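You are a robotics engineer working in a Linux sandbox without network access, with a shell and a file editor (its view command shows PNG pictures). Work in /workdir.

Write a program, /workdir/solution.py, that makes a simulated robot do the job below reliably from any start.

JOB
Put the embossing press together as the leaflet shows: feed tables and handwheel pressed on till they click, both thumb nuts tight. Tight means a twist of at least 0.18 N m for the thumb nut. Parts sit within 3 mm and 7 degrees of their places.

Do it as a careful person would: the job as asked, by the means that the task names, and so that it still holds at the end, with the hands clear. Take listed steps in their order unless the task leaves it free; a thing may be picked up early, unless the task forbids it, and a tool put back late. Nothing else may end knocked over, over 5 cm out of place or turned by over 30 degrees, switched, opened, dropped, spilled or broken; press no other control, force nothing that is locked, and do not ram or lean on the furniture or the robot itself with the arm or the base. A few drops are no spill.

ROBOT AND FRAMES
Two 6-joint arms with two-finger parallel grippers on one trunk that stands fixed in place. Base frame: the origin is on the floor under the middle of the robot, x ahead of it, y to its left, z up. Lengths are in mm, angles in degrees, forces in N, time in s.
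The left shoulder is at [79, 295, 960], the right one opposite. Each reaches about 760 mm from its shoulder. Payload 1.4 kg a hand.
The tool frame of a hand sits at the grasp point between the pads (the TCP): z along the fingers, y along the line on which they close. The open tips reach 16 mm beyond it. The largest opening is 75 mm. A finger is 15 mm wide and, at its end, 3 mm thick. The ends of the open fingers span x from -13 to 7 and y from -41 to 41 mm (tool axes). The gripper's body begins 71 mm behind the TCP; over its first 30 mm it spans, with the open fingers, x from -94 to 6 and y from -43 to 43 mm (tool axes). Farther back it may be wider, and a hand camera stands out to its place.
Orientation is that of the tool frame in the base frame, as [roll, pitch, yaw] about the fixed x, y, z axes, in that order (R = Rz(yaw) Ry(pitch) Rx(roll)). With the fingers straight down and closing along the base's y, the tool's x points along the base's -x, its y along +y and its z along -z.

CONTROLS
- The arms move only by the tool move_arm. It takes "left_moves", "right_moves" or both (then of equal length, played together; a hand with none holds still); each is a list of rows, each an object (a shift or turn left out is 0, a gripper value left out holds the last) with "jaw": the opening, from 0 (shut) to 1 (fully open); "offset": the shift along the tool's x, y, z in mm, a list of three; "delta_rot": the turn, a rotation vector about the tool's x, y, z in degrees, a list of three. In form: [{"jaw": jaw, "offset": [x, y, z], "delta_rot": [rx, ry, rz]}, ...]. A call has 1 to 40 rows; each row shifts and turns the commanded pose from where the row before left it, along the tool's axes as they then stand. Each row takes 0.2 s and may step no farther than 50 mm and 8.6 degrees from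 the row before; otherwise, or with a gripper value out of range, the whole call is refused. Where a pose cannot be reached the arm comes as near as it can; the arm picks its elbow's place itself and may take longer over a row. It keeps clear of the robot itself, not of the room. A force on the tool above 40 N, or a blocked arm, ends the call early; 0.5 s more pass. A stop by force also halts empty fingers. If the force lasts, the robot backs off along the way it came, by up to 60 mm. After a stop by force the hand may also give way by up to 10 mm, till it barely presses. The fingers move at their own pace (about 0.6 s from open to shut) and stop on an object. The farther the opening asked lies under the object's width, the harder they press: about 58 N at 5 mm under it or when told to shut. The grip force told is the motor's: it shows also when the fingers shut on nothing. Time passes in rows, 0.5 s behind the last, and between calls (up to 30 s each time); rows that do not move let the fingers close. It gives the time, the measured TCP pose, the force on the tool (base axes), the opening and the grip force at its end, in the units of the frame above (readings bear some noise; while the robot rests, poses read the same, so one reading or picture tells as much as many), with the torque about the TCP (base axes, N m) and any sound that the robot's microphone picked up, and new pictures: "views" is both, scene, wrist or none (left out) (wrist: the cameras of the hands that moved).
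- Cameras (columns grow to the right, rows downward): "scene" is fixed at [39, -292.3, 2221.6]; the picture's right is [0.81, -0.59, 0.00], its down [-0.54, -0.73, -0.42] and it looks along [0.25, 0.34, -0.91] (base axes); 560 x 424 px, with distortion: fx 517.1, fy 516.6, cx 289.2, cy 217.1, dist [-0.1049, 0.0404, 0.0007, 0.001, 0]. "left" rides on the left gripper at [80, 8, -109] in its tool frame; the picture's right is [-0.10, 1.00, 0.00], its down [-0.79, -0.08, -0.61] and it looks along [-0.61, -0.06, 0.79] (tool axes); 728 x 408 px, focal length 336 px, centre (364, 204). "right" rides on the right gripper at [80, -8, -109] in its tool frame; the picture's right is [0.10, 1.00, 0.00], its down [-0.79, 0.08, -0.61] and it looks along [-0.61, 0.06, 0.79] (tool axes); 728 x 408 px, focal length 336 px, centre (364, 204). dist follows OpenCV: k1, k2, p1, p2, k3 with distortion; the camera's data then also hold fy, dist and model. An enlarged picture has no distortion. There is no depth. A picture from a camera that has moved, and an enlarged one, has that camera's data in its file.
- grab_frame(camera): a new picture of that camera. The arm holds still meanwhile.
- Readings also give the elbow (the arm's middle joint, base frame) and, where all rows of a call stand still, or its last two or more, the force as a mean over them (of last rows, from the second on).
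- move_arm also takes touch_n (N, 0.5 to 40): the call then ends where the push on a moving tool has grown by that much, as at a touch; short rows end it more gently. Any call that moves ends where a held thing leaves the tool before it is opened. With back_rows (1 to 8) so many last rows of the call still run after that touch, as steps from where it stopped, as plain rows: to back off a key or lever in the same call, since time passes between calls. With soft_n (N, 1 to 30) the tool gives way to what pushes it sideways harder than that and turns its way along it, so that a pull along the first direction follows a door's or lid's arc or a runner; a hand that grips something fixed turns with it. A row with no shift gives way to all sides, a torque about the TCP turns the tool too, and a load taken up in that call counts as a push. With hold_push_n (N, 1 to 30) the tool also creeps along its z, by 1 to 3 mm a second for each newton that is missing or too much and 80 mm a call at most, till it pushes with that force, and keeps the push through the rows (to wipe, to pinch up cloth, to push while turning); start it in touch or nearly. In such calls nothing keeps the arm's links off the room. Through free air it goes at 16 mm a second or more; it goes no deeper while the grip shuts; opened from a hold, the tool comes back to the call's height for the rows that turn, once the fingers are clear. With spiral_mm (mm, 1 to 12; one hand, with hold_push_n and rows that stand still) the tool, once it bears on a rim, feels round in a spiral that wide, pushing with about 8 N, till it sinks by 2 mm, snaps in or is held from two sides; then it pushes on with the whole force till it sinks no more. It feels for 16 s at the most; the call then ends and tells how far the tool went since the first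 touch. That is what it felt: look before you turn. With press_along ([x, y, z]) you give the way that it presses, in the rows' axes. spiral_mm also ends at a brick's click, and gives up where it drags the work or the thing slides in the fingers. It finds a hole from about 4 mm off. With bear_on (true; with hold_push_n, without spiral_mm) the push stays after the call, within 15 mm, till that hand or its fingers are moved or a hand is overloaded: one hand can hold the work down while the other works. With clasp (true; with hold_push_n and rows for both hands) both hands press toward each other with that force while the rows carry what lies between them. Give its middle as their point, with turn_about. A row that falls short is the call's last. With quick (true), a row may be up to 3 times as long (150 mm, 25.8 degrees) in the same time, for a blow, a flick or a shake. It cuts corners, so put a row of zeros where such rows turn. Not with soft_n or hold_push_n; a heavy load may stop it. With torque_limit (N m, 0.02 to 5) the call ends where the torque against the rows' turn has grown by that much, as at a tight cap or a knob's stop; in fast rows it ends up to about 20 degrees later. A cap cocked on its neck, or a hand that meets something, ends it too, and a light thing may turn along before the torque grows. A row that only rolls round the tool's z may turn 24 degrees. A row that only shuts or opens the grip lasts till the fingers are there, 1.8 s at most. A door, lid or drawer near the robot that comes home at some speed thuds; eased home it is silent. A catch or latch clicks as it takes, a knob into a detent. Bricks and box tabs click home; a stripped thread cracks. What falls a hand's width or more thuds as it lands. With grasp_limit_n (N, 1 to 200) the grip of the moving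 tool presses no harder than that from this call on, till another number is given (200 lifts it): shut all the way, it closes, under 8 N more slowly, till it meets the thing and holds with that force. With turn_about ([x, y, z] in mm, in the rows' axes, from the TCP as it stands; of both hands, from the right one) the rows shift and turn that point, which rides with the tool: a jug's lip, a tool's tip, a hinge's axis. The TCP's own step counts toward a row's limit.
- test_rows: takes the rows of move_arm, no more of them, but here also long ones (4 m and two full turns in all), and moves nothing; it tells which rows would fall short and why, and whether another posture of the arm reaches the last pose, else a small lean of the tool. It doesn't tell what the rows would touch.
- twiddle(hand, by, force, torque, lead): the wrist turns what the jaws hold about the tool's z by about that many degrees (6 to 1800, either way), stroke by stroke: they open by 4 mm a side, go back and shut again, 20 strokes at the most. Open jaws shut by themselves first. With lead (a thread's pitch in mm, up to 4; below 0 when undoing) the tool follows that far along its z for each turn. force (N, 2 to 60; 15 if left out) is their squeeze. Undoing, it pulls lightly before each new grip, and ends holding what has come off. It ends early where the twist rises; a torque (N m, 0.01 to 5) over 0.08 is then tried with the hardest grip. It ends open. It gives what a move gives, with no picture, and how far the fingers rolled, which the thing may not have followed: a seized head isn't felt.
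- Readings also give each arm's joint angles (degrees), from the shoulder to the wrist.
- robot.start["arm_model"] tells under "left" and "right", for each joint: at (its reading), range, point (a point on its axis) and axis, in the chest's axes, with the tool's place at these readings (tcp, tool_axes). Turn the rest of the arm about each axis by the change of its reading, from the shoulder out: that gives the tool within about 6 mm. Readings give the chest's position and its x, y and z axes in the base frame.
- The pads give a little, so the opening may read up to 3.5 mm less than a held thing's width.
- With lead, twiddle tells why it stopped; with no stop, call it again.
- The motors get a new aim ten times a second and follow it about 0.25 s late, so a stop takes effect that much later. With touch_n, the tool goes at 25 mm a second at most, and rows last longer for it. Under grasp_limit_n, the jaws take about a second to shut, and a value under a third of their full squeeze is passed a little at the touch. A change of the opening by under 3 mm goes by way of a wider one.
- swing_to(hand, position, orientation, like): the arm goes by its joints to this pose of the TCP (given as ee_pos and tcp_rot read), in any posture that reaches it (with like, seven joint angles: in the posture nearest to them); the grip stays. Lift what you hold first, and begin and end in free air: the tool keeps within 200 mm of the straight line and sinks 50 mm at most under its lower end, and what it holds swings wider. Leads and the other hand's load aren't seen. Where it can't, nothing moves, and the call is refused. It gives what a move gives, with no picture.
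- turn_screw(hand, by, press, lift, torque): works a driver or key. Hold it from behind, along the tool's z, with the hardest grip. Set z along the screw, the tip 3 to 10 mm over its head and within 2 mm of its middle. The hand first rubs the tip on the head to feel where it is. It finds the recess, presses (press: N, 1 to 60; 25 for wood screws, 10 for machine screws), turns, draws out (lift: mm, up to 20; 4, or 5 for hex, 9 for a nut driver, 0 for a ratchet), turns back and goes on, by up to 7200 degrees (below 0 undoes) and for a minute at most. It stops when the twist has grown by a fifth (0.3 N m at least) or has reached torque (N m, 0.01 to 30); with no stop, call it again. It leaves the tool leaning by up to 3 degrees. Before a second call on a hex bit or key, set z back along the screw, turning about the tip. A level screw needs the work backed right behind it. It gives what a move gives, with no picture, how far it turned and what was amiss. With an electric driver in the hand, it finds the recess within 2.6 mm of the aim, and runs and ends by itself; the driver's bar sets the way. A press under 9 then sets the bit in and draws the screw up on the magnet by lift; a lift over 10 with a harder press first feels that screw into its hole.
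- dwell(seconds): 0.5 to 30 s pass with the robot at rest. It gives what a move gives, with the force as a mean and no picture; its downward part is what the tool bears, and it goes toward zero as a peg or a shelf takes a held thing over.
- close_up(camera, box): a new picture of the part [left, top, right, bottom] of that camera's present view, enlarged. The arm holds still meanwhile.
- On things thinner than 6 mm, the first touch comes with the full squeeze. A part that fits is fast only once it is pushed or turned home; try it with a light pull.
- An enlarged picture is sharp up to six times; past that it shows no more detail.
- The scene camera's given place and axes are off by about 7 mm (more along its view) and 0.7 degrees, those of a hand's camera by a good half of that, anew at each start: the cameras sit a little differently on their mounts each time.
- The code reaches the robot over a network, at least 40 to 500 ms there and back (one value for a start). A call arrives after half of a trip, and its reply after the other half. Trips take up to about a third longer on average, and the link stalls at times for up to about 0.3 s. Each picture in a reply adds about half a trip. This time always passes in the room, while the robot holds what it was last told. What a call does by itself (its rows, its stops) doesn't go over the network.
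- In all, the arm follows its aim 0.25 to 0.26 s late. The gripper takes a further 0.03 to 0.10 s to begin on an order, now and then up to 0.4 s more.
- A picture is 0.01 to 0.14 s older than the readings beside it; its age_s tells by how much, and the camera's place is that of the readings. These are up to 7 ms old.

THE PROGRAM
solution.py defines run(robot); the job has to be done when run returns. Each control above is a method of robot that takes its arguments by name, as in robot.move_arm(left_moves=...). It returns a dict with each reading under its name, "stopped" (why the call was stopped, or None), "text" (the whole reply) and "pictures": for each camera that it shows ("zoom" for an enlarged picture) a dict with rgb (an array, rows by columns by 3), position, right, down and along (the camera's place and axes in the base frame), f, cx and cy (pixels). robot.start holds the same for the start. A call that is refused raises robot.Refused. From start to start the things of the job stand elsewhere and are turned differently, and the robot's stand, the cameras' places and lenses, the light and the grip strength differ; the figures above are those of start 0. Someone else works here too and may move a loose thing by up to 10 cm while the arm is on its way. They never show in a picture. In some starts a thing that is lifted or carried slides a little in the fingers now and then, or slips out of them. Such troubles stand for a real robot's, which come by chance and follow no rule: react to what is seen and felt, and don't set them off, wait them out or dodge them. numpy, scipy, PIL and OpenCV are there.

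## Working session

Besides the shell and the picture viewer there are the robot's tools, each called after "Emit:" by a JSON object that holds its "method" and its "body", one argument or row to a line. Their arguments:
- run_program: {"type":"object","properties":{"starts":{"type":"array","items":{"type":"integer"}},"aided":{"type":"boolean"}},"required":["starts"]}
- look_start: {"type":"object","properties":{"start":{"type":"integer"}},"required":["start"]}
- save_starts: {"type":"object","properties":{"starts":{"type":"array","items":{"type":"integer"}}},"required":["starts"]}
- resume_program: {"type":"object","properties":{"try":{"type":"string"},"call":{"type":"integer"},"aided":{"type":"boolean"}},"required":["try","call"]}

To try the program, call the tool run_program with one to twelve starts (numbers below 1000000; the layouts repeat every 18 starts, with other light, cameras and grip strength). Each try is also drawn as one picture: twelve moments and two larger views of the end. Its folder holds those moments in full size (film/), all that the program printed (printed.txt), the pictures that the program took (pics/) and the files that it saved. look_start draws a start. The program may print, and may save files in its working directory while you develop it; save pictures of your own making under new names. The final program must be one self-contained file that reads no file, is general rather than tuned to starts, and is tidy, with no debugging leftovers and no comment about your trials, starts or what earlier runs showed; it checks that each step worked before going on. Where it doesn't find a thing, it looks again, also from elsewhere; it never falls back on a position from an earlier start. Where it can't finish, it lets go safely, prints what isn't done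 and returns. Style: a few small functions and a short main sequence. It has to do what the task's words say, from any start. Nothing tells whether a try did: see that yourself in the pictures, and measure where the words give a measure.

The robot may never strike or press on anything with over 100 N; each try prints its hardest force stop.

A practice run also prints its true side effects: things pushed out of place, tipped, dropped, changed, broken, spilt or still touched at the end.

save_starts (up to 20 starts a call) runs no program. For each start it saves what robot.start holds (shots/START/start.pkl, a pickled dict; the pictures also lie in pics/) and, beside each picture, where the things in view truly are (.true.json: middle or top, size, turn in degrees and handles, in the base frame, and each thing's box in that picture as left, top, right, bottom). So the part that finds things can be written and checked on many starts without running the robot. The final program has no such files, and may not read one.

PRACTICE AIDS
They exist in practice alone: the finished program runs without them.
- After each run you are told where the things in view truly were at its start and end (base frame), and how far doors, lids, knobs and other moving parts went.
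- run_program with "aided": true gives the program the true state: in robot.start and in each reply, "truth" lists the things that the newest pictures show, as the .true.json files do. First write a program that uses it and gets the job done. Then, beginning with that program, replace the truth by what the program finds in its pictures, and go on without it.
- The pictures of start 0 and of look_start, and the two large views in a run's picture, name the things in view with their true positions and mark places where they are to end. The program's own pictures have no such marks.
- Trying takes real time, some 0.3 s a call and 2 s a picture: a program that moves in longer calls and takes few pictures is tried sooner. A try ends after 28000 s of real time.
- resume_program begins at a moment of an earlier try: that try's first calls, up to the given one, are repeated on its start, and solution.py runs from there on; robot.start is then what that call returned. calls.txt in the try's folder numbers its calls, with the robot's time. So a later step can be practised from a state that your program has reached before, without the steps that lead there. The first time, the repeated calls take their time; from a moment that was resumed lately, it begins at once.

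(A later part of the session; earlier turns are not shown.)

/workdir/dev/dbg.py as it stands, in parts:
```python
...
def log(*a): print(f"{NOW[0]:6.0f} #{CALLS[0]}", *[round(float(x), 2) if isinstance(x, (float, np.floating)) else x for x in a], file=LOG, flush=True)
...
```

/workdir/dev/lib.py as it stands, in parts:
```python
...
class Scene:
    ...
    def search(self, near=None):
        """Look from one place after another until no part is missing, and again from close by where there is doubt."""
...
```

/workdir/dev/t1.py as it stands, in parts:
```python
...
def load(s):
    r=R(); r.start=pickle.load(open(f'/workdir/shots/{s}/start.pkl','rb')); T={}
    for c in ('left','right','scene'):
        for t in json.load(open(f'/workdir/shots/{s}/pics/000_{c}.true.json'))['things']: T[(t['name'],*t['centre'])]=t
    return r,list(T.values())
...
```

View /workdir/runs/022_start208/film.png

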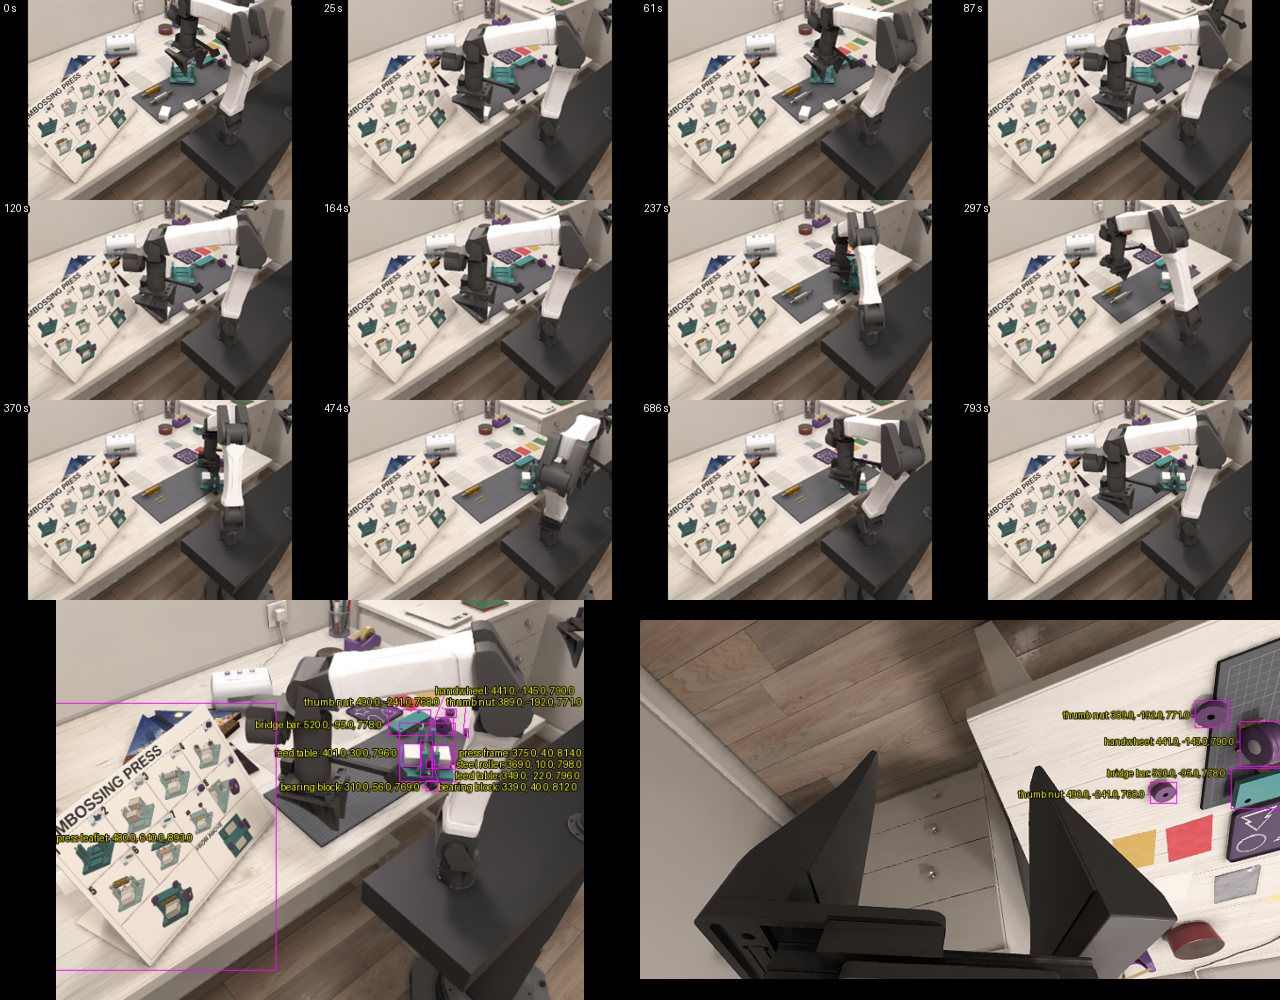

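```bash
cd /workdir && for s in 200 201 205 207 212 213 216 217 220 222 224; do python3 - $s <<'P'
import sys,re
L=open(f'runs/022_start{sys.argv[1]}/log.txt').read().split('\n')
for i,l in enumerate(L):
    if 'SEATED nut' in l:
        j=i
        while 'sight nut' not in L[j]: j-=1
        tq=[re.search(r'tq \[.*?, .*?, (.*?)\].*roll (\S+)',x) for x in L[j:i]]
        k=j; hs=[]
        while 'PICK nut' not in L[k] :
            if 'sight nut' in L[k]: hs.append(L[k+1].split()[-1])
            k-=1
        print(sys.argv[1],len(hs),hs[:4][::-1],[m.group(1) for m in tq if m][1:-2], [m.group(2) for m in tq if m][1::max(1,len([m for m in tq if m])-4)])
P
done; grep -B4 -A22 'TROUBLE the nut' runs/022_start207/log.txt | cut -c1-200 | head -70
```

```text
200 11 ['1.02', '0.39', '-0.19', '-0.31'] ['-0.05', '0.18', '0.29', '0.26', '0.29', '0.33', '0.33', '0.3', '0.34', '0.28', '0.31', '0.34', '0.35', '0.33', '0.32', '0.39', '0.36', '0.38', '0.39', '0.4', '0.37', '0.39', '0.36', '0.4', '0.43', '0.05'] ['-108.09', '-88.48']
200 11 ['1.7', '1.03', '0.59', '0.53'] ['0.02', '0.2', '0.24', '0.25', '0.27', '0.3', '0.19', '0.21', '0.25', '0.19', '0.3', '0.29', '0.31', '0.35', '0.32', '0.3', '0.36', '0.37', '0.35', '0.44', '0.07'] ['-113.58', '-93.1']
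201 11 ['0.7', '0.79', '0.2', '0.25'] ['-0.01', '0.2', '0.27', '0.27', '0.34', '0.32', '0.36', '0.34', '0.37', '0.38', '0.2', '0.39', '0.36', '0.4', '0.44', '0.08'] ['-107.94', '-96.04']
201 11 ['1.77', '1.21', '0.5', '0.52'] ['-0.05', '0.2', '0.23', '0.25', '0.21', '0.25', '0.26', '0.29', '0.33', '0.3', '0.32', '0.3', '0.33', '0.35', '0.31', '0.36', '0.4', '0.34', '0.32', '0.4', '0.41', '0.4', '0.38', '0.39', '0.42', '0.44', '-0.02'] ['-107.1', '-84.67']
205 11 ['1.27', '0.7', '-0.78', '-0.84'] ['0.05', '0.12', '0.13', '0.13', '0.21', '0.13', '0.13', '0.14', '0.18', '0.18', '0.15', '0.12', '0.24', '0.14', '0.16', '0.12', '0.15', '0.2', '0.18', '0.23', '0.17', '0.31', '0.17', '0.2', '0.2', '0.2', '0.19', '0.2', '0.23', '0.22', '0.23', '0.21', '0.2', '0.2', '0.19', '0.33', '0.29', '0.29', '0.2', '0.14', '0.3', '0.35', '0.4', '0.42', '0.42', '0.48', '0.07'] ['-108.79', '-41.19']
205 12 ['1.11', '0.62', '0.24', '0.76'] ['-0.05', '0.17', '0.22', '0.22', '0.23', '0.28', '0.22', '0.23', '0.24', '0.33', '0.37', '0.33', '0.31', '0.32', '0.34', '0.34', '0.36', '0.34', '0.36', '0.39', '0.37', '0.41', '0.37', '0.39', '0.4', '0.38', '0.41', '0.51', '0.11'] ['-108.37', '-83.54']
207 11 ['0.77', '0.08', '-0.43', '-0.38'] ['0.02', '0.18', '0.14', '0.24', '0.19', '0.27', '0.27', '0.25', '0.24', '0.31', '0.26', '0.25', '0.27', '0.27', '0.32', '0.32', '0.26', '0.31', '0.34', '0.37', '0.36', '0.34', '0.32', '0.29', '0.38', '0.35', '0.4', '0.41', '0.4', '0.46', '0.11'] ['-106.7', '-77.24']
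207 11 ['1.37', '0.75', '0.15', '0.13'] ['-0.03', '0.18', '0.26', '0.19', '0.21', '0.29', '0.23', '0.32', '0.22', '0.33', '0.31', '0.29', '0.35', '0.34', '0.31', '0.29', '0.36', '0.34', '0.32', '0.35', '0.32', '0.33', '0.32', '0.29', '0.26', '0.27', '0.33', '0.31', '0.33', '0.37', '0.43', '0.09'] ['-112.72', '-83.12']
212 11 ['0.54', '-0.01', '-0.94', '-0.73'] ['-0.04', '0.2', '0.29', '0.28', '0.32', '0.29', '0.32', '0.26', '0.32', '0.32', '0.28', '0.39', '0.38', '0.34', '0.35', '0.39', '0.37', '0.37', '0.39', '0.41', '0.41', '0.39', '0.41', '0.42', '0.42', '0.44', '0.08'] ['-109.78', '-89.29']
212 11 ['1.93', '1.16', '0.58', '0.51'] ['0.03', '0.22', '0.3', '0.25', '0.3', '0.29', '0.29', '0.29', '0.33', '0.26', '0.33', '0.35', '0.32', '0.38', '0.37', '0.35', '0.33', '0.41', '0.29', '0.39', '0.41', '0.41', '0.39', '0.44', '0.06'] ['-108.48', '-88.7']
213 11 ['1.06', '0.58', '-0.2', '-0.13'] ['-0.05', '0.21', '0.19', '0.25', '0.24', '0.24', '0.27', '0.3', '0.26', '0.34', '0.31', '0.31', '0.32', '0.36', '0.33', '0.38', '0.36', '0.33', '0.42', '0.39', '0.42', '0.37', '0.42', '0.47', '0.12'] ['-111.37', '-90.3']
213 12 ['1.93', '1.38', '0.81', '0.85'] ['0.05', '0.28', '0.32', '0.29', '0.35', '0.34', '0.35', '0.34', '0.4', '0.41', '0.4', '0.47', '0.12'] ['-110.28', '-101.5']
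216 11 ['1.06', '0.47', '-0.08', '-0.08'] ['0.0', '0.15', '0.15', '0.21', '0.16', '0.18', '0.12', '0.16', '0.16', '0.16', '0.17', '0.19', '0.15', '0.15', '0.17', '0.17', '0.2', '0.18', '0.18', '0.19', '0.22', '0.18', '0.19', '0.16', '0.19', '0.19', '0.22', '0.23', '0.17', '0.24', '0.23', '0.26', '0.26', '0.24', '0.27', '0.23', '0.24', '0.27', '0.3', '0.23', '0.24', '0.23', '0.24', '0.23', '0.32', '0.24', '0.29', '0.26', '0.25', '0.29', '0.22', '0.29', '0.32', '0.31', '0.22', '0.3', '0.3', '0.31', '0.29', '0.3', '0.28', '0.3', '0.3', '0.29', '0.24', '0.29', '0.31', '0.28', '0.31', '0.33', '0.26', '0.27', '0.27', '0.29', '0.25', '0.29', '0.27', '0.33', '0.25', '0.27', '0.28', '0.27', '0.3', '0.27', '0.25', '0.37', '0.33', '0.3', '0.32', '0.26', '0.28', '0.34', '0.25', '0.33', '0.36', '0.54', '0.1'] ['-112.85', '6.54']
216 19 ['0.32', '0.01', '-0.31', '-0.29'] ['-0.06', '0.14', '0.19', '0.26', '0.3', '0.27', '0.28', '0.32', '0.28', '0.33', '0.3', '0.32', '0.33', '0.36', '0.34', '0.4', '0.33', '0.34', '0.36', '0.37', '0.38', '0.4', '0.41', '0.39', '0.43', '0.03'] ['-68.03', '-46.6']
217 11 ['1.89', '1.14', '0.24', '0.21'] ['0.02', '0.18', '0.21', '0.21', '0.22', '0.22', '0.28', '0.3', '0.28', '0.31', '0.31', '0.28', '0.32', '0.3', '0.34', '0.36', '0.32', '0.35', '0.34', '0.35', '0.54', '0.04'] ['-108.27', '-87.62']
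217 11 ['1.67', '1.05', '0.49', '0.41'] ['-0.01', '0.18', '0.23', '0.22', '0.25', '0.26', '0.3', '0.35', '0.26', '0.28', '0.31', '0.3', '0.34', '0.27', '0.37', '0.33', '0.39', '0.36', '0.38', '0.33', '0.33', '0.41', '0.38', '0.38', '0.38', '0.39', '0.43', '0.03'] ['-109.09', '-85.25']
220 11 ['0.79', '0.05', '-0.56', '-0.67'] ['0.08', '0.26', '0.27', '0.36', '0.25', '0.32', '0.36', '0.33', '0.33', '0.37', '0.34', '0.35', '0.41', '0.45', '0.06'] ['-110.42', '-100.17']
220 11 ['2.1', '1.31', '0.73', '0.59'] ['0.0', '0.13', '0.17', '0.21', '0.23', '0.22', '0.26', '0.29', '0.23', '0.25', '0.34', '0.29', '0.29', '0.32', '0.32', '0.3', '0.33', '0.35', '0.37', '0.37', '0.36', '0.37', '0.46', '0.01'] ['-113.56', '-90.58']
222 12 ['0.13', '-0.58', '-0.49', '-0.5'] ['-0.02', '0.26', '0.24', '0.29', '0.28', '0.19', '0.3', '0.31', '0.32', '0.29', '0.33', '0.37', '0.35', '0.35', '0.38', '0.32', '0.39', '0.38', '0.31', '0.41', '0.44', '0.03'] ['-110.77', '-92.28']
222 11 ['0.96', '0.34', '-0.28', '-0.33'] ['0.03', '0.21', '0.3', '0.24', '0.26', '0.29', '0.29', '0.33', '0.37', '0.29', '0.33', '0.31', '0.36', '0.29', '0.35', '0.2', '0.23', '0.16', '0.17', '0.14', '0.18', '0.17', '0.08', '0.23', '0.2', '0.23', '0.22', '0.22', '0.2', '0.2', '0.23', '0.2', '0.22', '0.21', '0.23', '0.25', '0.22', '0.23', '0.21', '0.25', '0.2', '0.24', '0.19', '0.21', '0.26', '0.24', '0.21', '0.26', '0.24', '0.22', '0.28', '0.28', '0.29', '0.26', '0.27', '0.4', '0.45', '0.03'] ['-108.88', '-35.49']
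224 11 ['1.55', '0.99', '0.37', '0.27'] ['-0.05', '0.16', '0.18', '0.22', '0.24', '0.25', '0.26', '0.25', '0.26', '0.39', '0.3', '0.31', '0.34', '0.29', '0.36', '0.37', '0.31', '0.39', '0.38', '0.33', '0.36', '0.41', '0.39', '0.31', '0.44', '0.04'] ['-111.04', '-87.96']
224 11 ['2.31', '1.85', '1.19', '0.95'] ['0.01', '0.17', '0.23', '0.25', '0.34', '0.26', '0.25', '0.28', '0.29', '0.37', '0.42', '0.29', '0.31', '0.35', '0.34', '0.34', '0.33', '0.37', '0.35', '0.4', '0.35', '0.34', '0.4', '0.33', '0.36', '0.43', '0.11'] ['-107.6', '-85.52']
   581 #355 PICK nut right cost 1.4 w27 tilt-10 skew0 from [ 345.3 -242.2  775.4   29.9    4.1] to [ 486.9 -140.4  863.8  102.9    0.9] SEAT
   591 #360     land right [ 0.8 -0.   0.8  0.1 -0.1  0.3]
   591 #361 locate nut 18 0.22 158 moved [ 3.  15.5 13.2  4.  -3.5  1.7] true[413.0, -302.0, 774.0] y76.0 t0 err[-64.7  75.3  12.6] o119_l_nut 0.3s
   591 #361 recognise nut [ 348.3 -226.7  788.6] -> 0.31 174 [ 354.3 -234.7  767.7 -124.8   31. ] true[413.0, -302.0, 774.0] y76.0 t0 err[-58.7  67.3  -6.3] o120_r_nut 0.4s
   591 #361 TROUBLE the nut is not where it was | look_before_picking < pick < install < watched
   599 #367 locate frame 25 0.68 1194 moved [ 0.9  3.3  0.4  1.2 -0.3  0.2] true[455.0, -91.0, 814.0] y-77.0 t0 err[ 9.1 -1.6  2. ] o121_l_frame 0.8s
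   603 #370 look right o122_wide [ 11.4  -1.5 110.4  72.4  -1.3  12.8]
   613 #375 look left o123_wide [-35.7  11.9  87.9  72.1   1.3 -35. ]
   623 #380 look right o124_wide [ -4.5  -4.9 106.4  71.6  -1.8  -3.3]
   623 #381 recognise nut [ 423.6 -300.8  775. ] -> 0.74 174 [ 422.5 -305.8  771.9    1.8    3.1] true[413.0, -302.0, 774.0] y76.0 t0 err[ 9.5 -3.8 -4. ] o125_r_nut 0.7s
   623 #381    plausible 1.31
   623 #381    have nut [334.2 -84.9 772.4 -83.3  39.9]
   623 #381    have wheel [ 446.2 -349.2  788.6  -89.7    1.6]
   623 #381    have nut [ 420.1 -306.   775.3    1.8    3.1]
   623 #381    frame [464.2 -92.5 768.3 -76.8   0.9] rests [array([522.6,  89.4]), array([457.7,  90.3]), array([ 529.6, -298.3]), array([ 446.2, -349.2]), array([ 577.9, -475.2])] missing []
   623 #381 PICK nut right cost 1.5 w27 tilt0 skew0 from [ 420.1 -306.   775.3 -118.1    3.1] to [438.4 -47.8 863.5 -46.8   0.9] SEAT
   632 #385     land right [-0.6  0.1  0.5  0.  -0.1  0. ]
   632 #386 locate nut 18 0.65 167 moved [-0.2  0.7 -3.1 -0.9  0.3 -0.2] true[413.0, -302.0, 774.0] y76.0 t0 err[ 6.9 -3.3 -3.6] o126_l_nut 0.2s
   632 #386 recognise nut [ 419.9 -305.3  772.2] -> 0.65 167 [ 419.9 -305.4  772.4    1.5    3.7] true[413.0, -302.0, 774.0] y76.0 t0 err[ 6.9 -3.4 -3.5] o127_r_nut 0.4s
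   635 #387     land right [-0.8  1.3 -1.3 -0.1 -0.   0.3]
   636 #388    held width 26.6 grip [-0.4  0.   1.1  0.   0.   0. ] q [  5.5  40.   98.4  46.    0.7 -54.6]
   643 #393 locate frame 18 0.65 415 moved [-3.3  0.7  0.4 -0.8  0.6  0.1] true[455.0, -91.0, 814.0] y-77.0 t0 err[ 5.9 -0.8  2.9] o128_l_frame 0.8s
   646 #394     land right [-0.6  0.5  1.3  0.1 -0.1 -0. ]
   646 #395 locate frame 18 0.65 365 moved [ 1.4 -1.8  0.6 -0.3 -0.1 -0.1] true[455.0, -91.0, 814.0] y-77.0 t0 err[ 7.4 -2.5  3.5] o129_l_frame 0.8s
   646 #395   gauge nut grip moved [-0.7  0.5 -2.1  0.2 -1.4  0.3] in seat axes [-1.  -1.4 23.6 -0.6  1.6 -0.1] relerr[ 0.1 -0.3 -3.5] w 26.6
   649 #396       f 5 None tq [0.0, 0.0, -0.06] z 885.02 roll -92.25 lag [ 0.6 -2.  -6.8 -0.9  0.5  0.3] w 26.6
   651 #397       f 5 None tq [-0.02, 0.03, -0.03] z 886.1 roll -92.15 lag [-0.  -2.2 -8.  -0.5  0.8  0.3] w 26.6
--
   907 #503 PICK nut right cost 6.4 w27 tilt-10 skew0 from [334.2 -84.9 772.4 153.1  39.9] to [ 485.3 -139.1  864.1  103.     0.6] SEAT
   917 #507     land right [ 1.6  0.   2.8  0.4 -0.3 -0.2]
   917 #508 locate nut 18 0.7 167 moved [ 0.8 -2.  -1.3  0.5  2.8 -0.3] true[328.0, -87.0, 771.0] y-121.0 t35 err[7.  0.1 0.2] o154_l_nut 0.3s
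   917 #508 recognise nut [335.  -86.9 771.2] -> 0.72 167 [334.6 -86.9 771.  -83.   34.8] true[328.0, -87.0, 771.0] y-121.0 t35 err[6.6 0.1 0. ] o155_r_nut 0.5s
   917 #508 TROUBLE the nut lies otherwise than it seemed | look_before_picking < pick < install < watched
   931 #514 locate frame 25 0.67 1184 moved [ 4.5  0.3 -1.1  0.8 -1.1 -0.4] true[455.0, -91.0, 814.0] y-77.0 t0 err[ 9.5 -2.6  1.7] o156_l_frame 0.8s
   931 #514    have nut [334.6 -87.  771.8 -83.   34.8]
   931 #514    have wheel [ 446.2 -349.2  788.6  -89.7    1.6]
   931 #514    frame [464.5 -93.6 767.8 -77.4   0.7] rests [array([522.6,  89.4]), array([457.7,  90.3]), array([ 529.6, -298.3]), array([ 446.2, -349.2]), array([ 577.9, -475.2])] missing []
   931 #514 PICK nut right cost 6.0 w27 tilt-10 skew0 from [334.6 -87.  771.8 -25.7  34.8] to [ 487.8 -140.3  862.8  -77.4    0.7] SEAT
   944 #518     land right [-0.6  0.3  1.8  0.5 -0.4 -0.2]
   944 #519 locate nut 18 0.74 167 moved [ 0.   0.1 -0.9 -0.  -0.1  0. ] true[328.0, -87.0, 771.0] y-121.0 t35 err[ 6.6  0.1 -0.1] o157_l_nut 0.3s
   944 #519 recognise nut [334.6 -86.9 770.9] -> 0.73 174 [334.7 -86.9 771.2 -84.5  35.3] true[328.0, -87.0, 771.0] y-121.0 t35 err[6.7 0.1 0.2] o158_r_nut 0.5s
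   949 #521     land right [ 0.7 -1.8 -1.1 -0.2  0.  -0.5]
   950 #522    held width 25.6 grip [1.2 0.  0.4 0.  0.  0. ] q [  54.    22.7  141.7   -1.7   16.7 -108. ]
   959 #527 locate frame 18 0.66 1093 moved [-2.6  0.9  0.5  0.2  0.4 -0.2] true[455.0, -91.0, 814.0] y-77.0 t0 err[ 6.9 -1.7  2.4] o159_l_frame 0.8s
   962 #528     land right [-0.4 -0.5  2.3  0.1 -0.1  0. ]
   962 #529 locate frame 18 0.64 1009 moved [-0.2  0.4 -0.3  0.1  0.1  0.1] true[455.0, -91.0, 814.0] y-77.0 t0 err[ 6.7 -1.4  2.1] o160_l_frame 0.8s
   962 #529   gauge nut grip moved [-1.5  0.4 -0.4 -0.3  1.2  0.2] in seat axes [-1.5 -0.  21.8 -0.3 -1.3 -0.3] relerr[ 0.1  1.  -2.2] w 25.6
   965 #530       f 4 None tq [-0.04, 0.03, -0.05] z 887.72 roll -80.23 lag [ 0.9 -2.   1.4  0.5 -0.3 -0.1] w 25.6
   966 #531       f 5 None tq [-0.02, -0.03, -0.03] z 886.42 roll -80.12 lag [ 1.  -2.1  1.4 -0.  -0.2  0.1] w 25.6
   968 #532       f 5 None tq [0.0, 0.06, -0.07] z 887.94 roll -80.17 lag [-0.7 -2.  -3.8 -0.3  0.4  0.2] w 25.6
   968 #532     land right [-1.2  0.8 -0.6 -0.1  0.2  0.1]
   968 #533 locate frame 5 0.66 860 moved [ 0.6 -0.6  0.5  0.1 -0.1  0. ] true[455.0, -91.0, 814.0] y-77.0 t0 err[ 7.3 -2.   2.5] o161_l_frame 0.3s
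   968 #533   gauge nut grip moved [-0.1  0.   0.2 -0.4 -0.3  0.2] in seat axes [ 0.1  0.6 12.6 -0.3  0.3 -0.2] relerr[-0.7  0.2 -2.4] w 25.6
   970 #534       f 4 None tq [0.05, 0.04, -0.02] z 884.87 roll -80.36 lag [-1.6 -0.6 -5.1 -0.5 -0.1  0.4] w 25.6
   970 #534     height 9.46
```

```bash
cd /workdir && cat > dev/n1.py <<'P'
import sys,re,pickle,glob,numpy as np
run=sys.argv[1]
for d in sorted(glob.glob(f'/workdir/runs/{run}_start*')):
    L=open(d+'/log.txt').read().split('\n')
    last=pickle.load(open(sorted(glob.glob(d+'/o*.pkl'))[-1],'rb'))
    for i,l in enumerate(L):
        if 'SEATED nut' in l:
            k=i; seq=[]
            while 'PICK nut' not in L[k] :
                if 'sight nut' in L[k]: seq.append((k,L[k].split()[-1]))
                k-=1
            seq=seq[::-1]; ys=[]
            for k,name in seq:
                p=pickle.load(open(f'{d}/{name}.pkl','rb')); c=p['items'][0][:3,3]
                t=min(p['truth']['nut'],key=lambda t:np.linalg.norm(c-t['centre'])); ys.append(t['yaw']-p['truth']['frame'][0]['yaw'])
            nxt=[pickle.load(open(f,'rb')) for f in sorted(glob.glob(d+'/o*.pkl')) if f.split('/')[-1]>seq[-1][1]+'z' and ('l_frame' in f)]
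            e=[]
            for p in nxt[:3]+nxt[-1:]:
                u=min(p['truth']['nut'],key=lambda u:np.linalg.norm(np.array(u['centre'])-t['centre']))
                e.append(int((ys[-1]-(u['yaw']-p['truth']['frame'][0]['yaw'])+20)%360-20))
            j=seq[-1][0]; r=[float(m.group(1)) for x in L[j:i] if (m:=re.search(r'roll (\S+)',x))]
            print(d[-3:],'strokes',[int((a-b+20)%360-20) for a,b in zip(ys,ys[1:])][-5:],'tighten',e,'roll',round(r[-3]-r[1]),'final',int(ys[-1]-e[-1])%360, 'side', np.sign(np.dot(np.array(t['centre'][:2])-p['truth']['frame'][0]['centre'][:2],[np.cos(np.radians(p['truth']['frame'][0]['yaw'])),np.sin(np.radians(p['truth']['frame'][0]['yaw']))])))
P
python3 dev/n1.py 022; awk '/SEATED nut/{exit} {print}' runs/022_start216/log.txt | tail -118 | cut -c1-170 | awk 'NR<22 || NR%5==0'
```

```text
200 strokes [219, 216, 222, 214, 40] tighten [15, 15, 15, 15] roll 20 final 339 side -1.0
200 strokes [225, 227, 219, 206, 8] tighten [12, 12, 12, 12] roll 20 final 190 side 1.0
201 strokes [216, 216, 216, 222, 14] tighten [10, 10, 10, 10] roll 12 final 43 side -1.0
201 strokes [216, 216, 216, 216, 40] tighten [17, 17, 17, 17] roll 22 final 217 side 1.0
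205 strokes [217, 217, 217, 216, 29] tighten [54, 54, 54, 55] roll 68 final 3 side 1.0
205 strokes [217, 218, 210, 6, 0] tighten [22, 22, 22, 22] roll 25 final 158 side -1.0
207 strokes [217, 217, 216, 215, 7] tighten [22, 22, 22, 21] roll 29 final 189 side -1.0
207 strokes [216, 216, 216, 216, 43] tighten [20, 20, 20, 20] roll 30 final 217 side 1.0
212 strokes [216, 216, 217, 215, 34] tighten [17, 17, 17, 16] roll 20 final 128 side -1.0
212 strokes [216, 216, 217, 215, 25] tighten [19, 19, 19, 19] roll 20 final 65 side 1.0
213 strokes [216, 216, 216, 216, 24] tighten [19, 19, 19, 19] roll 21 final 338 side -1.0
213 strokes [216, 215, 217, 161, 8] tighten [8, 8, 8, 8] roll 9 final 9 side 1.0
216 strokes [216, 215, 217, 215, 36] tighten [117, 117, 117, 116] roll 119 final 25 side 1.0
216 strokes [124, 127, 125, 115, 13] tighten [18, 18, 18, 18] roll 21 final 281 side -1.0
217 strokes [216, 216, 217, 215, 40] tighten [16, 16, 16, 16] roll 21 final 254 side -1.0
217 strokes [216, 216, 216, 215, 16] tighten [20, 20, 20, 20] roll 24 final 217 side 1.0
220 strokes [214, 217, 216, 215, 25] tighten [10, 10, 10, 10] roll 10 final 38 side 1.0
220 strokes [224, 226, 228, 217, 166] tighten [23, 23, 23, 23] roll 23 final 35 side -1.0
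222 strokes [217, 215, 216, 56, 0] tighten [17, 17, 17, 16] roll 18 final 252 side -1.0
222 strokes [215, 215, 216, 216, 46] tighten [65, 65, 65, 65] roll 73 final 198 side 1.0
224 strokes [215, 216, 216, 216, 35] tighten [22, 22, 22, 22] roll 23 final 307 side -1.0
224 strokes [217, 216, 216, 216, 64] tighten [21, 21, 21, 21] roll 22 final 65 side 1.0
   900 #520   sight nut 0.82 167 in seat axes [-0.2 -0.2  0.5 -0.3 -1.  17.7] relerr[-0.   0.6 -2.6] o190_s_nut
   900 #520     height 0.47
   902 #521       f 2 None tq [0.02, 0.02, 0.01] z 876.76 roll -112.99 lag [-2.3  0.2 -3.3 -0.1  0.  -0.1] w 44.3
   905 #522       f 0 0 tq [0.01, 0.1, -0.03] z 876.23 roll -112.94 lag [-0.3  1.3 -2.7 -0.1 -0.3  0.1] w 26.3
   912 #523       f 29 None tq [-0.07, -0.02, 0.05] z 874.87 roll 106.48 lag [ 0.6  3.6 -5.5  0.6 -0.  -0.4] w 26.3
   913 #524       f 0 44 tq [0.0, 0.02, 0.04] z 874.94 roll 106.5 lag [ 0.2  3.8 -5.6  0.6  0.2 -0.3] w 44.4
   919 #525       f 29 None tq [0.01, -0.07, -0.04] z 875.04 roll -112.66 lag [-0.8  0.4 -2.6 -0.   0.3  0.7] w 44.4
   919 #526 locate frame 8 0.6 1250 moved [ 0.7  0.4  0.1 -0.1 -0.   0.1] true[389.0, 50.0, 814.0] y-74.0 t0 err[-9.9  4.3  4.3] o191_l_frame 0.4s
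   919 #526   sight nut 0.82 167 in seat axes [-0.1 -0.3 -0.1 -0.1 -1.1 12.5] relerr[-0.   0.5 -2.1] o192_s_nut
   919 #526     height -0.08
   921 #527       f 2 None tq [0.06, 0.03, -0.05] z 876.4 roll -113.28 lag [-0.7  4.2 -3.1  0.1  0.4  0.5] w 44.4
   924 #528       f 0 0 tq [0.04, -0.1, -0.04] z 876.42 roll -113.29 lag [ 0.7  2.9 -3.   0.  -0.1  0.4] w 26.4
   931 #529       f 30 None tq [-0.05, -0.01, 0.13] z 873.9 roll 106.27 lag [-0.2  3.8 -4.4  0.8 -0.2 -0.7] w 26.4
   933 #530       f 0 44 tq [-0.04, -0.01, 0.04] z 873.84 roll 106.6 lag [ 0.3  3.  -4.3  0.5 -0.2 -0.3] w 43.6
   939 #531       f 29 None tq [0.04, -0.06, -0.06] z 876.24 roll -113.0 lag [-1.8  1.9 -3.7  0.2  0.2  0.4] w 43.6
   939 #532 locate frame 8 0.58 1204 moved [-0.1 -0.2  0.1  0.   0.  -0. ] true[389.0, 50.0, 814.0] y-74.0 t0 err[-9.9  4.2  4.4] o193_l_frame 0.3s
   939 #532   sight nut 0.77 174 in seat axes [-0.1 -0.3 -0.1 -0.3 -1.   8.2] relerr[-0.   0.5 -2.1] o194_s_nut
   939 #532     height -0.08
   941 #533       f 2 None tq [0.01, 0.01, 0.05] z 874.52 roll -112.88 lag [ 0.4  1.9  6.  -0.3 -1.2 -0.2] w 43.6
   942 #534       f 0 0 tq [-0.25, 0.08, 0.0] z 874.38 roll -112.85 lag [ 1.5  1.   6.2 -0.4 -1.3 -0.1] w 25.8
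   944 #535       f 1 None tq [-0.01, 0.04, 0.15] z 874.39 roll -111.3 lag [ 0.9  1.4  6.1 -0.2 -1.2 -1.1] w 25.8
   948 #539       f 1 None tq [-0.06, -0.01, 0.18] z 874.56 roll -104.42 lag [ 0.5  2.1  5.9 -0.2 -1.1 -1.3] w 25.8
   954 #544       f 1 None tq [-0.24, -0.25, 0.17] z 874.44 roll -95.23 lag [ 0.3  2.2  6.1 -0.3 -1.2 -1.4] w 25.9
   959 #549       f 1 None tq [-0.35, -0.32, 0.17] z 874.18 roll -86.42 lag [ 0.   2.6  6.3 -0.3 -1.1 -1.6] w 25.8
   964 #554       f 1 None tq [0.05, 0.04, 0.22] z 874.5 roll -78.06 lag [ 0.6  2.6  5.9 -0.2 -1.  -1.7] w 25.8
   969 #559       f 1 None tq [-0.09, 0.03, 0.19] z 874.49 roll -69.91 lag [ 0.4  3.   5.9 -0.3 -0.9 -1.8] w 25.7
   975 #564       f 1 None tq [-0.03, 0.06, 0.23] z 874.37 roll -62.37 lag [ 0.1  3.3  6.  -0.3 -0.8 -1.9] w 25.7
   980 #569       f 1 None tq [-0.12, -0.05, 0.23] z 874.33 roll -55.98 lag [-0.3  3.5  6.1 -0.3 -1.  -1.9] w 25.7
   986 #574       f 1 None tq [0.05, 0.09, 0.24] z 874.65 roll -49.68 lag [ 0.5  3.5  5.6 -0.2 -0.5 -1.8] w 25.7
   991 #579       f 1 None tq [0.07, 0.02, 0.24] z 874.52 roll -43.49 lag [ 0.   3.5  5.8 -0.2 -0.6 -1.9] w 25.7
   996 #584       f 1 None tq [0.02, -0.09, 0.22] z 874.37 roll -37.96 lag [ 0.3  3.3  5.9 -0.2 -0.6 -2.2] w 25.6
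  1001 #589       f 1 None tq [-0.02, 0.05, 0.3] z 874.36 roll -32.25 lag [ 0.1  3.6  5.9 -0.3 -0.6 -2.1] w 25.9
  1007 #594       f 1 None tq [-0.07, 0.03, 0.28] z 874.15 roll -27.3 lag [-0.   4.   6.1 -0.3 -0.7 -2. ] w 25.9
  1012 #599       f 1 None tq [0.02, -0.06, 0.29] z 874.24 roll -22.04 lag [-0.7  3.2  6.  -0.3 -0.7 -2.1] w 25.9
  1017 #604       f 1 None tq [-0.01, -0.12, 0.26] z 874.1 roll -17.35 lag [ 0.1  3.2  6.1 -0.2 -0.6 -2. ] w 25.9
  1022 #609       f 1 None tq [-0.15, 0.08, 0.29] z 874.0 roll -11.93 lag [ 0.6  3.6  6.2 -0.1 -0.6 -2.2] w 25.8
  1028 #614       f 1 None tq [-0.07, 0.02, 0.28] z 874.11 roll -6.48 lag [ 0.7  3.6  6.1 -0.  -0.8 -2. ] w 25.8
  1033 #619       f 1 None tq [0.01, 0.14, 0.37] z 874.32 roll -1.33 lag [ 0.8  3.8  5.9  0.  -0.8 -2.3] w 25.8
  1038 #624       f 1 None tq [-0.03, 0.02, 0.28] z 874.04 roll 3.42 lag [ 0.9  3.4  6.2  0.1 -0.8 -2. ] w 25.8
  1044 #629       f 1 None tq [-0.03, -0.09, 0.54] z 874.46 roll 6.7 lag [ 1.1  3.4  5.8  0.2 -0.9 -3.2] w 25.8
```

```bash
cd /workdir && grep -B42 -A22 'TROUBLE the feed' runs/022_start212/log.txt | cut -c1-210; grep -B4 -A3 'TROUBLE the block' runs/022_start216/log.txt | cut -c1-210
```

```text
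   251 #157     land right [-0.4  0.6  3.2  0.1 -0.  -0.1]
   251 #158 locate frame 18 0.66 940 moved [ 0.1 -1.4  0.4 -0.1 -0.  -0.1] true[397.0, -24.0, 814.0] y-76.0 t0 err[-9.  -9.3  4.4] o073_l_frame 0.4s
   251 #158   gauge table grip moved [-0.2  0.3 -0.  -0.4 -0.8  0.2] in seat axes [-0.8  0.8 14.   0.7  0.3 -0. ] relerr[-0.2  1.1 -3.5] w 57.6
   256 #161     land right [ 1.6  1.4  1.   0.1 -0.4  0.1]
   256 #162 locate frame 5 0.66 908 moved [-0.6 -0.2  0.4  0.1  0.2 -0.1] true[397.0, -24.0, 814.0] y-76.0 t0 err[-9.5 -9.5  4.6] o074_l_frame 0.2s
   256 #162   gauge table grip moved [-0.3  0.1  0.2 -0.1 -0.3 -0.2] in seat axes [ 0.7 -1.1  5.5  0.  -0.1  0.2] relerr[ 0.1  1.8 -2.9] w 57.6
   262 #165     land right [-0.6 -1.4 -0.4 -0.3  0.2  0.1]
   262 #166 locate frame 5 0.66 937 moved [ 0.7  0.4 -0.2  0.  -0.1  0.1] true[397.0, -24.0, 814.0] y-76.0 t0 err[-8.9 -9.1  4.5] o075_l_frame 0.2s
   262 #166   gauge table grip moved [ 0.2 -0.1 -0.2 -0.1  0.2  0. ] in seat axes [-0.9  0.   7.7 -0.1  0.4 -0.2] relerr[ 0.2  1.4 -2.8] w 57.6
   263 #167     height -0.48
   263 #167     height -0.48
   265 #168    !! heard: snap
   268 #170 SEATED table
   268 #170 PICK table left cost 2.9 w40 tilt-20 skew0 from [270.1 183.3 780.8 -94.    1.7] to [352.2 -41.5 798.4 -77.5   1.2] SEAT
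   283 #177     land left [ 0.2 -0.1  1.8 -0.4 -0.1 -0.1]
   283 #178 locate table 18 0.82 199 moved [ 0.2 -6.7  1.4  0.5 -0.2 -0.3] true[277.0, 185.0, 781.0] y-93.0 t0 err[-6.7 -8.4  1.2] o076_l_table 0.3s
   286 #179     land left [ 0.6 -0.2  1.   0.  -0.1 -0.2]
   287 #180    held width 39.3 grip [-0.5  0.  -0.8  0.   0.   0. ] q [-25.8   8.6 142.3  21.6  18.3  71.4]
   295 #185 locate frame 18 0.75 730 moved [-1.2 -0.3 -0.9 -0.7  0.   0. ] true[397.0, -24.0, 814.0] y-76.0 t0 err[-10.1  -9.3   3.6] o077_l_frame 0.3s
   300 #189     land left [ 1.3  0.6  2.4 -0.  -0.2  0.1]
   300 #190 locate frame 18 0.71 661 moved [ 0.7 -2.6 -0.1 -0.2  0.   0. ] true[397.0, -24.0, 814.0] y-76.0 t0 err[ -9.4 -11.9   3.5] o078_l_frame 0.4s
   300 #190   gauge table grip moved [-0.9 -0.2  1.5 -0.3 -1.7 -0.1] in seat axes [-0.9 -1.8 14.   0.2 -1.5  0.2] relerr[ 0.7  0.5 -2.5] w 39.3
   305 #193     land left [-1.4  0.7 -2.   0.1  0.3 -0.1]
   305 #194 locate frame 5 0.7 694 moved [-0.2  0.1  0.5  0.  -0.1 -0. ] true[397.0, -24.0, 814.0] y-76.0 t0 err[ -9.6 -11.8   4.1] o079_l_frame 0.2s
   305 #194   gauge table grip moved [-0.1 -0.   0.2 -0.2 -0.1 -0.1] in seat axes [ 1.3  1.4  8.4  0.3 -0.3  0.2] relerr[ 1.  -0.1 -3.1] w 39.3
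   307 #195     land left [ 0.2 -0.2 -0.2  0.  -0.   0.2]
   307 #196 locate frame 5 0.68 694 moved [-0.2 -0.2 -0.2 -0.   0.  -0. ] true[397.0, -24.0, 814.0] y-76.0 t0 err[ -9.7 -12.    3.9] o080_l_frame 0.2s
   307 #196   gauge table grip moved [-0.   0.   0.1 -0.1  0.   0. ] in seat axes [-0.4 -0.   7.3  0.1  0.1 -0.2] relerr[ 0.8  0.3 -3.2] w 39.3
   309 #197     height 3.23
   309 #197     height 3.23
   315 #201     land left [-0.1  1.2  0.1  0.2 -0.1  0.1]
   315 #202 locate frame 5 0.68 691 moved [ 0.2  0.  -0.1  0.1  0.   0. ] true[397.0, -24.0, 814.0] y-76.0 t0 err[ -9.5 -12.    3.8] o081_l_frame 0.2s
   315 #202   gauge table grip moved [-0. -0.  0. -0. -0. -0.] in seat axes [ 0.  -0.5  7.  -0.2 -0.3 -0. ] relerr[ 1.2 -0.2 -3.5] w 39.3
   320 #205     land left [-0.8 -0.2  0.3 -0.1  0.1  0. ]
   320 #206 locate frame 5 0.7 703 moved [ 0.1 -0.   0.2  0.  -0.   0. ] true[397.0, -24.0, 814.0] y-76.0 t0 err[ -9.4 -12.    4. ] o082_l_frame 0.2s
   320 #206   gauge table grip moved [ 0. -0. -0.  0.  0. -0.] in seat axes [-1.3  0.7  6.6  0.1  0.1 -0. ] relerr[ 0.9  0.7 -2.9] w 39.2
   322 #207     height 2.76
   322 #207     height 2.76
   332 #213     land left [ 0.2 -0.4 -1.6 -0.2 -0.  -0.1]
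   346 #222     land left [-0.6  0.6 -1.2 -0.  -0.1  0.2]
   356 #230 locate frame 5 0.57 1100 moved [1.6 2.2 0.2 0.  0.  0.3] true[397.0, -24.0, 814.0] y-76.0 t0 err[-7.8 -9.8  4.2] o083_l_frame 0.3s
   356 #230   sight table 0.72 125 in seat axes [-1.  -0.5  1.9  0.5  0.9  1.2] relerr[ 3.4  0.  -2.6] o084_s_table
   356 #230 TROUBLE the feed table does not click | click_table < install < watched
   364 #236 locate frame 25 0.67 1601 moved [-0.9  3.9 -0.7  0.2  0.1 -0.2] true[397.0, -24.0, 814.0] y-76.0 t0 err[-8.7 -6.   3.4] o085_l_frame 0.5s
   364 #236    have brass [406.4 134.2 779.1  88.5   0.8]
   364 #236    have table [352.6 -41.3 800.  -76.    1.3]
   364 #236    have steel [342.3 136.1 778.9 -91.6   5.4]
   364 #236    have nut [ 222.4 -127.3  774.8   -3.7    1.4]
   364 #236    have block [273.5 -14.4 774.   12.9   2.7]
   364 #236    have nut [ 425.2 -322.3  774.9   -6.8    2.1]
   364 #236    have wheel [ 320.7 -298.9  788.2  -91.7    1.6]
   364 #236    have block [ 448.  -167.8  770.2   -7.8   37.3]
   364 #236    have bridge [ 216.4 -336.2  771.6   98.7    3.1]
   364 #236    frame [388.2 -30.  769.5 -77.4   0.9] rests [array([ 473.3, -418.3]), array([ 517. , -420.7]), array([406.4, 134.2]), array([342.3, 136.1]), array([ 320.7, -298.9]), array([ 216.4, -336.2])] miss
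   364 #236 PICK table left cost 3.0 w40 tilt-20 skew0 from [352.6 -41.3 800.  -76.    1.3] to [352.4 -38.2 797.4 -77.4   0.9] SEAT
   372 #240     land left [-0.  -0.4  0.7 -0.1  0.   0. ]
   372 #241 locate table 18 0.85 151 moved [-2.3  1.8 -0.5  3.7  1.2 -1.1] true[360.0, -29.0, 798.0] y-76.0 t6 err[ -9.7 -10.5   1.5] o086_l_table 0.2s
   374 #242     land left [ 0.   0.6 -0.4 -0.   0.1  0.2]
   376 #243    held width 39.1 grip [ 0.7  0.  -0.2  0.   0.   0. ] q [-47.6  40.3  88.6  36.8   8.2  33.2]
   381 #248 locate frame 18 0.76 864 moved [ 0.4 -2.1  0.4 -0.1 -0.1  0.1] true[397.0, -24.0, 814.0] y-76.0 t0 err[-8.2 -8.1  3.9] o087_l_frame 0.4s
   386 #252     land left [ 1.1 -0.5  1.8 -0.1 -0.2 -0.1]
   386 #253 locate frame 18 0.71 794 moved [-1.3 -4.1 -0.3 -0.1  0.1 -0.3] true[397.0, -24.0, 814.0] y-76.0 t0 err[ -9.6 -12.1   3.6] o088_l_frame 0.3s
   386 #253   gauge table grip moved [-1.6 -0.2  0.5 -0.2  0.3 -0.8] in seat axes [-2.5  1.  15.9 -0.1  0.6  1.2] relerr[ 1.6  0.6 -2.5] w 39.1
   391 #256     land left [ 0.6 -0.3  1.2 -0.   0.1  0.1]
   391 #257 locate frame 5 0.71 763 moved [-0.  -0.   0.1  0.1 -0.   0.1] true[397.0, -24.0, 814.0] y-76.0 t0 err[ -9.6 -12.2   3.7] o089_l_frame 0.2s
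   410 #270 PICK block right cost 3.4 w21 tilt-10 skew0 from [ 382.3 -206.4  768.7  -92.     1.6] to [393.    3.6 814.  -74.6   0.5] SEAT
   426 #277     land right [-0.4  0.   0.6  0.1  0.  -0.1]
   426 #278 locate block 18 0.32 266 moved [ -9.8  15.7 -14.5   7.5   5.3   1.3] true[458.0, -249.0, 769.0] y89.0 t0 err[-85.4  58.2 -14.8] o121_l_block 0.2s
   426 #278 recognise block [ 372.6 -190.8  754.2] -> 0.26 234 [ 365.5 -179.9  779.2   -1.1    7.2] true[458.0, -249.0, 769.0] y89.0 t0 err[-92.5  69.1  10.2] o122_r_block 0.7s
   426 #278 TROUBLE the block is not where it was | look_before_picking < pick < install < watched
   435 #284 locate frame 25 0.62 1398 moved [-3.2  4.9 -2.8  0.2  0.6 -0.2] true[389.0, 50.0, 814.0] y-74.0 t0 err[-12.2   6.9   0.9] o123_l_frame 0.5s
   439 #287 look right o124_wide [16.8  1.7 94.1 80.4  1.2 12.4]
   439 #288 recognise block [390.2 -20.2 775. ] -> 0.26 134 [394.7 -10.2 784.8  25.3  43. ] true[546.0, 13.0, 775.0] y162.0 t0 err[-151.3  -23.2    9.8] o125_r_block 0.9s
```

```bash
cd /workdir && cat > dev/n2.py <<'P'
import sys,re,glob
for kind in ('table','block','bridge','nut','wheel'):
  print('==',kind)
  for run in sys.argv[1:]:
    for d in sorted(glob.glob(f'/workdir/runs/{run}_start*')):
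        L=open(d+'/log.txt').read().split('\n'); on=False; out=[]
        for i,l in enumerate(L):
            if f'PICK {kind}' in l and 'SEAT' in l: on=True; out.append('|w'+re.search(r' w(\d+)',l).group(1)); prev=''
            elif on and ('SEATED' in l or 'TROUBLE' in l): on=False; out.append('ok' if 'SEATED' in l else 'FAIL')
            elif on and '  height' in l and 'gauge' in ''.join(L[i-1:i] if kind!='nut' else L[i-2:i-1]): out.append(l.split()[-1][:5])
        print(d.split('/')[-1].replace('start',''),' '.join(out),end=';  ')
  print()
P
python3 dev/n2.py 019 022
```

```text
== table
019_200 |w40 2.94 3.14 0.71 ok |w40 ok;  019_201 |w58 0.22 ok |w40 ok;  019_205 |w58 ok |w58 ok;  019_207 |w58 -0.27 ok |w58 ok;  019_208 |w58 ok |w58 -0.62 ok;  019_209 |w58 -0.52 ok |w40 ok;  019_210 |w40 2.96 3.18 ok |w40 FAIL |w40 ok;  019_211 |w40 FAIL |w40 3.09 3.42 ok |w40 0.66 ok;  019_212 |w58 FAIL |w58 FAIL |w58 FAIL;  019_213 |w58 2.32 FAIL |w58 -0.89 ok |w40 3.07 3.08 3.18 2.97 3.42 3.14 ok;  019_214 |w58 0.83 ok |w40 -0.56 ok;  019_215 |w58 ok |w40 ok;  022_200 |w40 ok |w40 0.82 ok;  022_201 |w40 1.22 ok |w40 ok;  022_205 |w58 ok |w40 ok;  022_207 |w40 1.22 ok |w40 0.79 ok;  022_208 |w58 ok |w58 ok;  022_212 |w58 -0.48 ok |w40 3.23 2.76 FAIL |w40 2.82 3.08 -0.4 ok;  022_213 |w58 ok |w40 -0.31 ok;  022_216 |w58 -0.41 ok |w40 ok;  022_217 |w58 ok |w58 0.21 ok;  022_220 |w58 ok |w40 ok;  022_222 |w58 -0.54 ok |w58 0.51 ok;  022_224 |w58 -0.44 ok |w58 0.05 ok;  
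== block
019_200 |w21 33.25 ok |w21 34.28 ok;  019_201 |w21 34.84 32.26 31.21 ok |w21 32.83 ok;  019_205 |w21 FAIL |w21 33.78 ok |w21 31.25 ok;  019_207 |w21 29.1 ok |w21 34.57 ok;  019_208 |w21 32.74 ok |w21 31.46 ok;  019_209 |w21 31.77 ok |w21 FAIL |w21 34.86 ok;  019_210 |w21 31.95 ok |w21 31.0 ok;  019_211 |w21 32.62 ok |w21 30.95 ok;  019_212 ;  019_213 |w21 32.77 ok |w21 33.64 ok;  019_214 |w21 29.19 ok |w21 35.95 ok;  019_215 |w21 33.32 ok |w21 33.89 ok;  022_200 |w21 32.1 ok |w21 31.5 ok;  022_201 |w21 34.32 ok |w21 33.4 ok;  022_205 |w21 31.74 34.0 32.85 34.25 32.64 ok |w21 33.63 ok;  022_207 |w21 34.88 ok |w21 33.27 ok;  022_208 |w21 32.77 ok;  022_212 |w21 33.52 39.1 34.54 ok |w21 31.54 ok;  022_213 |w21 31.5 ok |w21 33.21 ok;  022_216 |w21 FAIL |w21 38.9 39.05 34.88 ok |w21 33.58 35.38 33.01 31.36 ok;  022_217 |w21 34.41 ok |w21 33.28 ok;  022_220 |w21 34.46 ok |w21 30.74 ok;  022_222 |w21 31.91 ok |w21 30.63 ok;  022_224 |w21 31.98 ok |w21 33.09 ok;  
== bridge
019_200 |w43 6.0 ok;  019_201 |w43 8.78 ok;  019_205 |w43 FAIL |w43 9.45 ok;  019_207 |w43 18.94 9.37 ok;  019_208 |w43 18.98 19.65 18.04 18.65 17.96 17.91 18.64 6.29 ok;  019_209 |w43 11.14 ok;  019_210 |w43 6.5 ok;  019_211 |w43 7.66 ok;  019_212 ;  019_213 |w43 5.92 ok;  019_214 |w43 9.37 ok;  019_215 |w43 FAIL |w43 10.45 ok;  022_200 |w43 7.79 ok;  022_201 |w43 18.88 17.95 18.1 8.63 ok;  022_205 |w43 7.22 ok;  022_207 |w43 7.99 ok;  022_208 ;  022_212 |w43 10.82 ok;  022_213 |w43 7.4 ok;  022_216 |w43 7.15 ok;  022_217 |w43 9.02 ok;  022_220 |w43 9.72 ok;  022_222 |w43 7.6 ok;  022_224 |w43 9.68 ok;  
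== nut
019_200 |w27 5.57 FAIL;  019_201 |w27 5.03 FAIL;  019_205 |w27 4.97 FAIL;  019_207 |w27 6.37 FAIL;  019_208 |w27 8.8 8.19 5.44 FAIL;  019_209 |w27 5.61 FAIL;  019_210 |w27 FAIL |w27 10.22 6.76 FAIL;  019_211 |w27 5.28 FAIL;  019_212 ;  019_213 |w27 4.35 FAIL;  019_214 |w27 7.26 7.34 6.97 FAIL;  019_215 |w27 8.29 4.99 FAIL;  022_200 |w27 5.05 ok |w27 9.57 9.29 5.44 ok;  022_201 |w27 4.8 ok |w27 8.95 8.72 4.85 ok;  022_205 |w27 5.65 ok |w27 6.08 FAIL;  022_207 |w27 FAIL |w27 5.55 ok |w27 FAIL |w27 9.46 8.93 4.86 ok;  022_208 ;  022_212 |w27 4.52 ok |w27 9.0 9.61 6.23 ok;  022_213 |w27 9.22 6.09 ok |w27 5.98 ok;  022_216 |w27 5.65 ok |w27 FAIL |w27 7.86 ok;  022_217 |w27 7.71 7.49 4.45 ok |w27 6.57 ok;  022_220 |w27 6.91 ok |w27 7.71 ok;  022_222 |w27 9.87 5.94 FAIL |w27 5.17 ok;  022_224 |w27 5.79 ok |w27 FAIL |w27 9.42 9.35 5.69 ok;  
== wheel
019_200 ;  019_201 ;  019_205 ;  019_207 ;  019_208 ;  019_209 ;  019_210 ;  019_211 ;  019_212 ;  019_213 ;  019_214 ;  019_215 ;  022_200 |w47 -0.57 ok;  022_201 |w47 ok;  022_205 |w47 10.31 9.47 9.49 -0.31 ok;  022_207 |w47 -0.31 ok;  022_208 ;  022_212 |w47 4.21 ok;  022_213 |w47 0.23 ok;  022_216 |w47 0.36 ok;  022_217 |w47 0.33 ok;  022_220 |w47 0.24 ok;  022_222 |w47 9.88 -0.49 ok;  022_224 |w47 0.11 ok;  
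```

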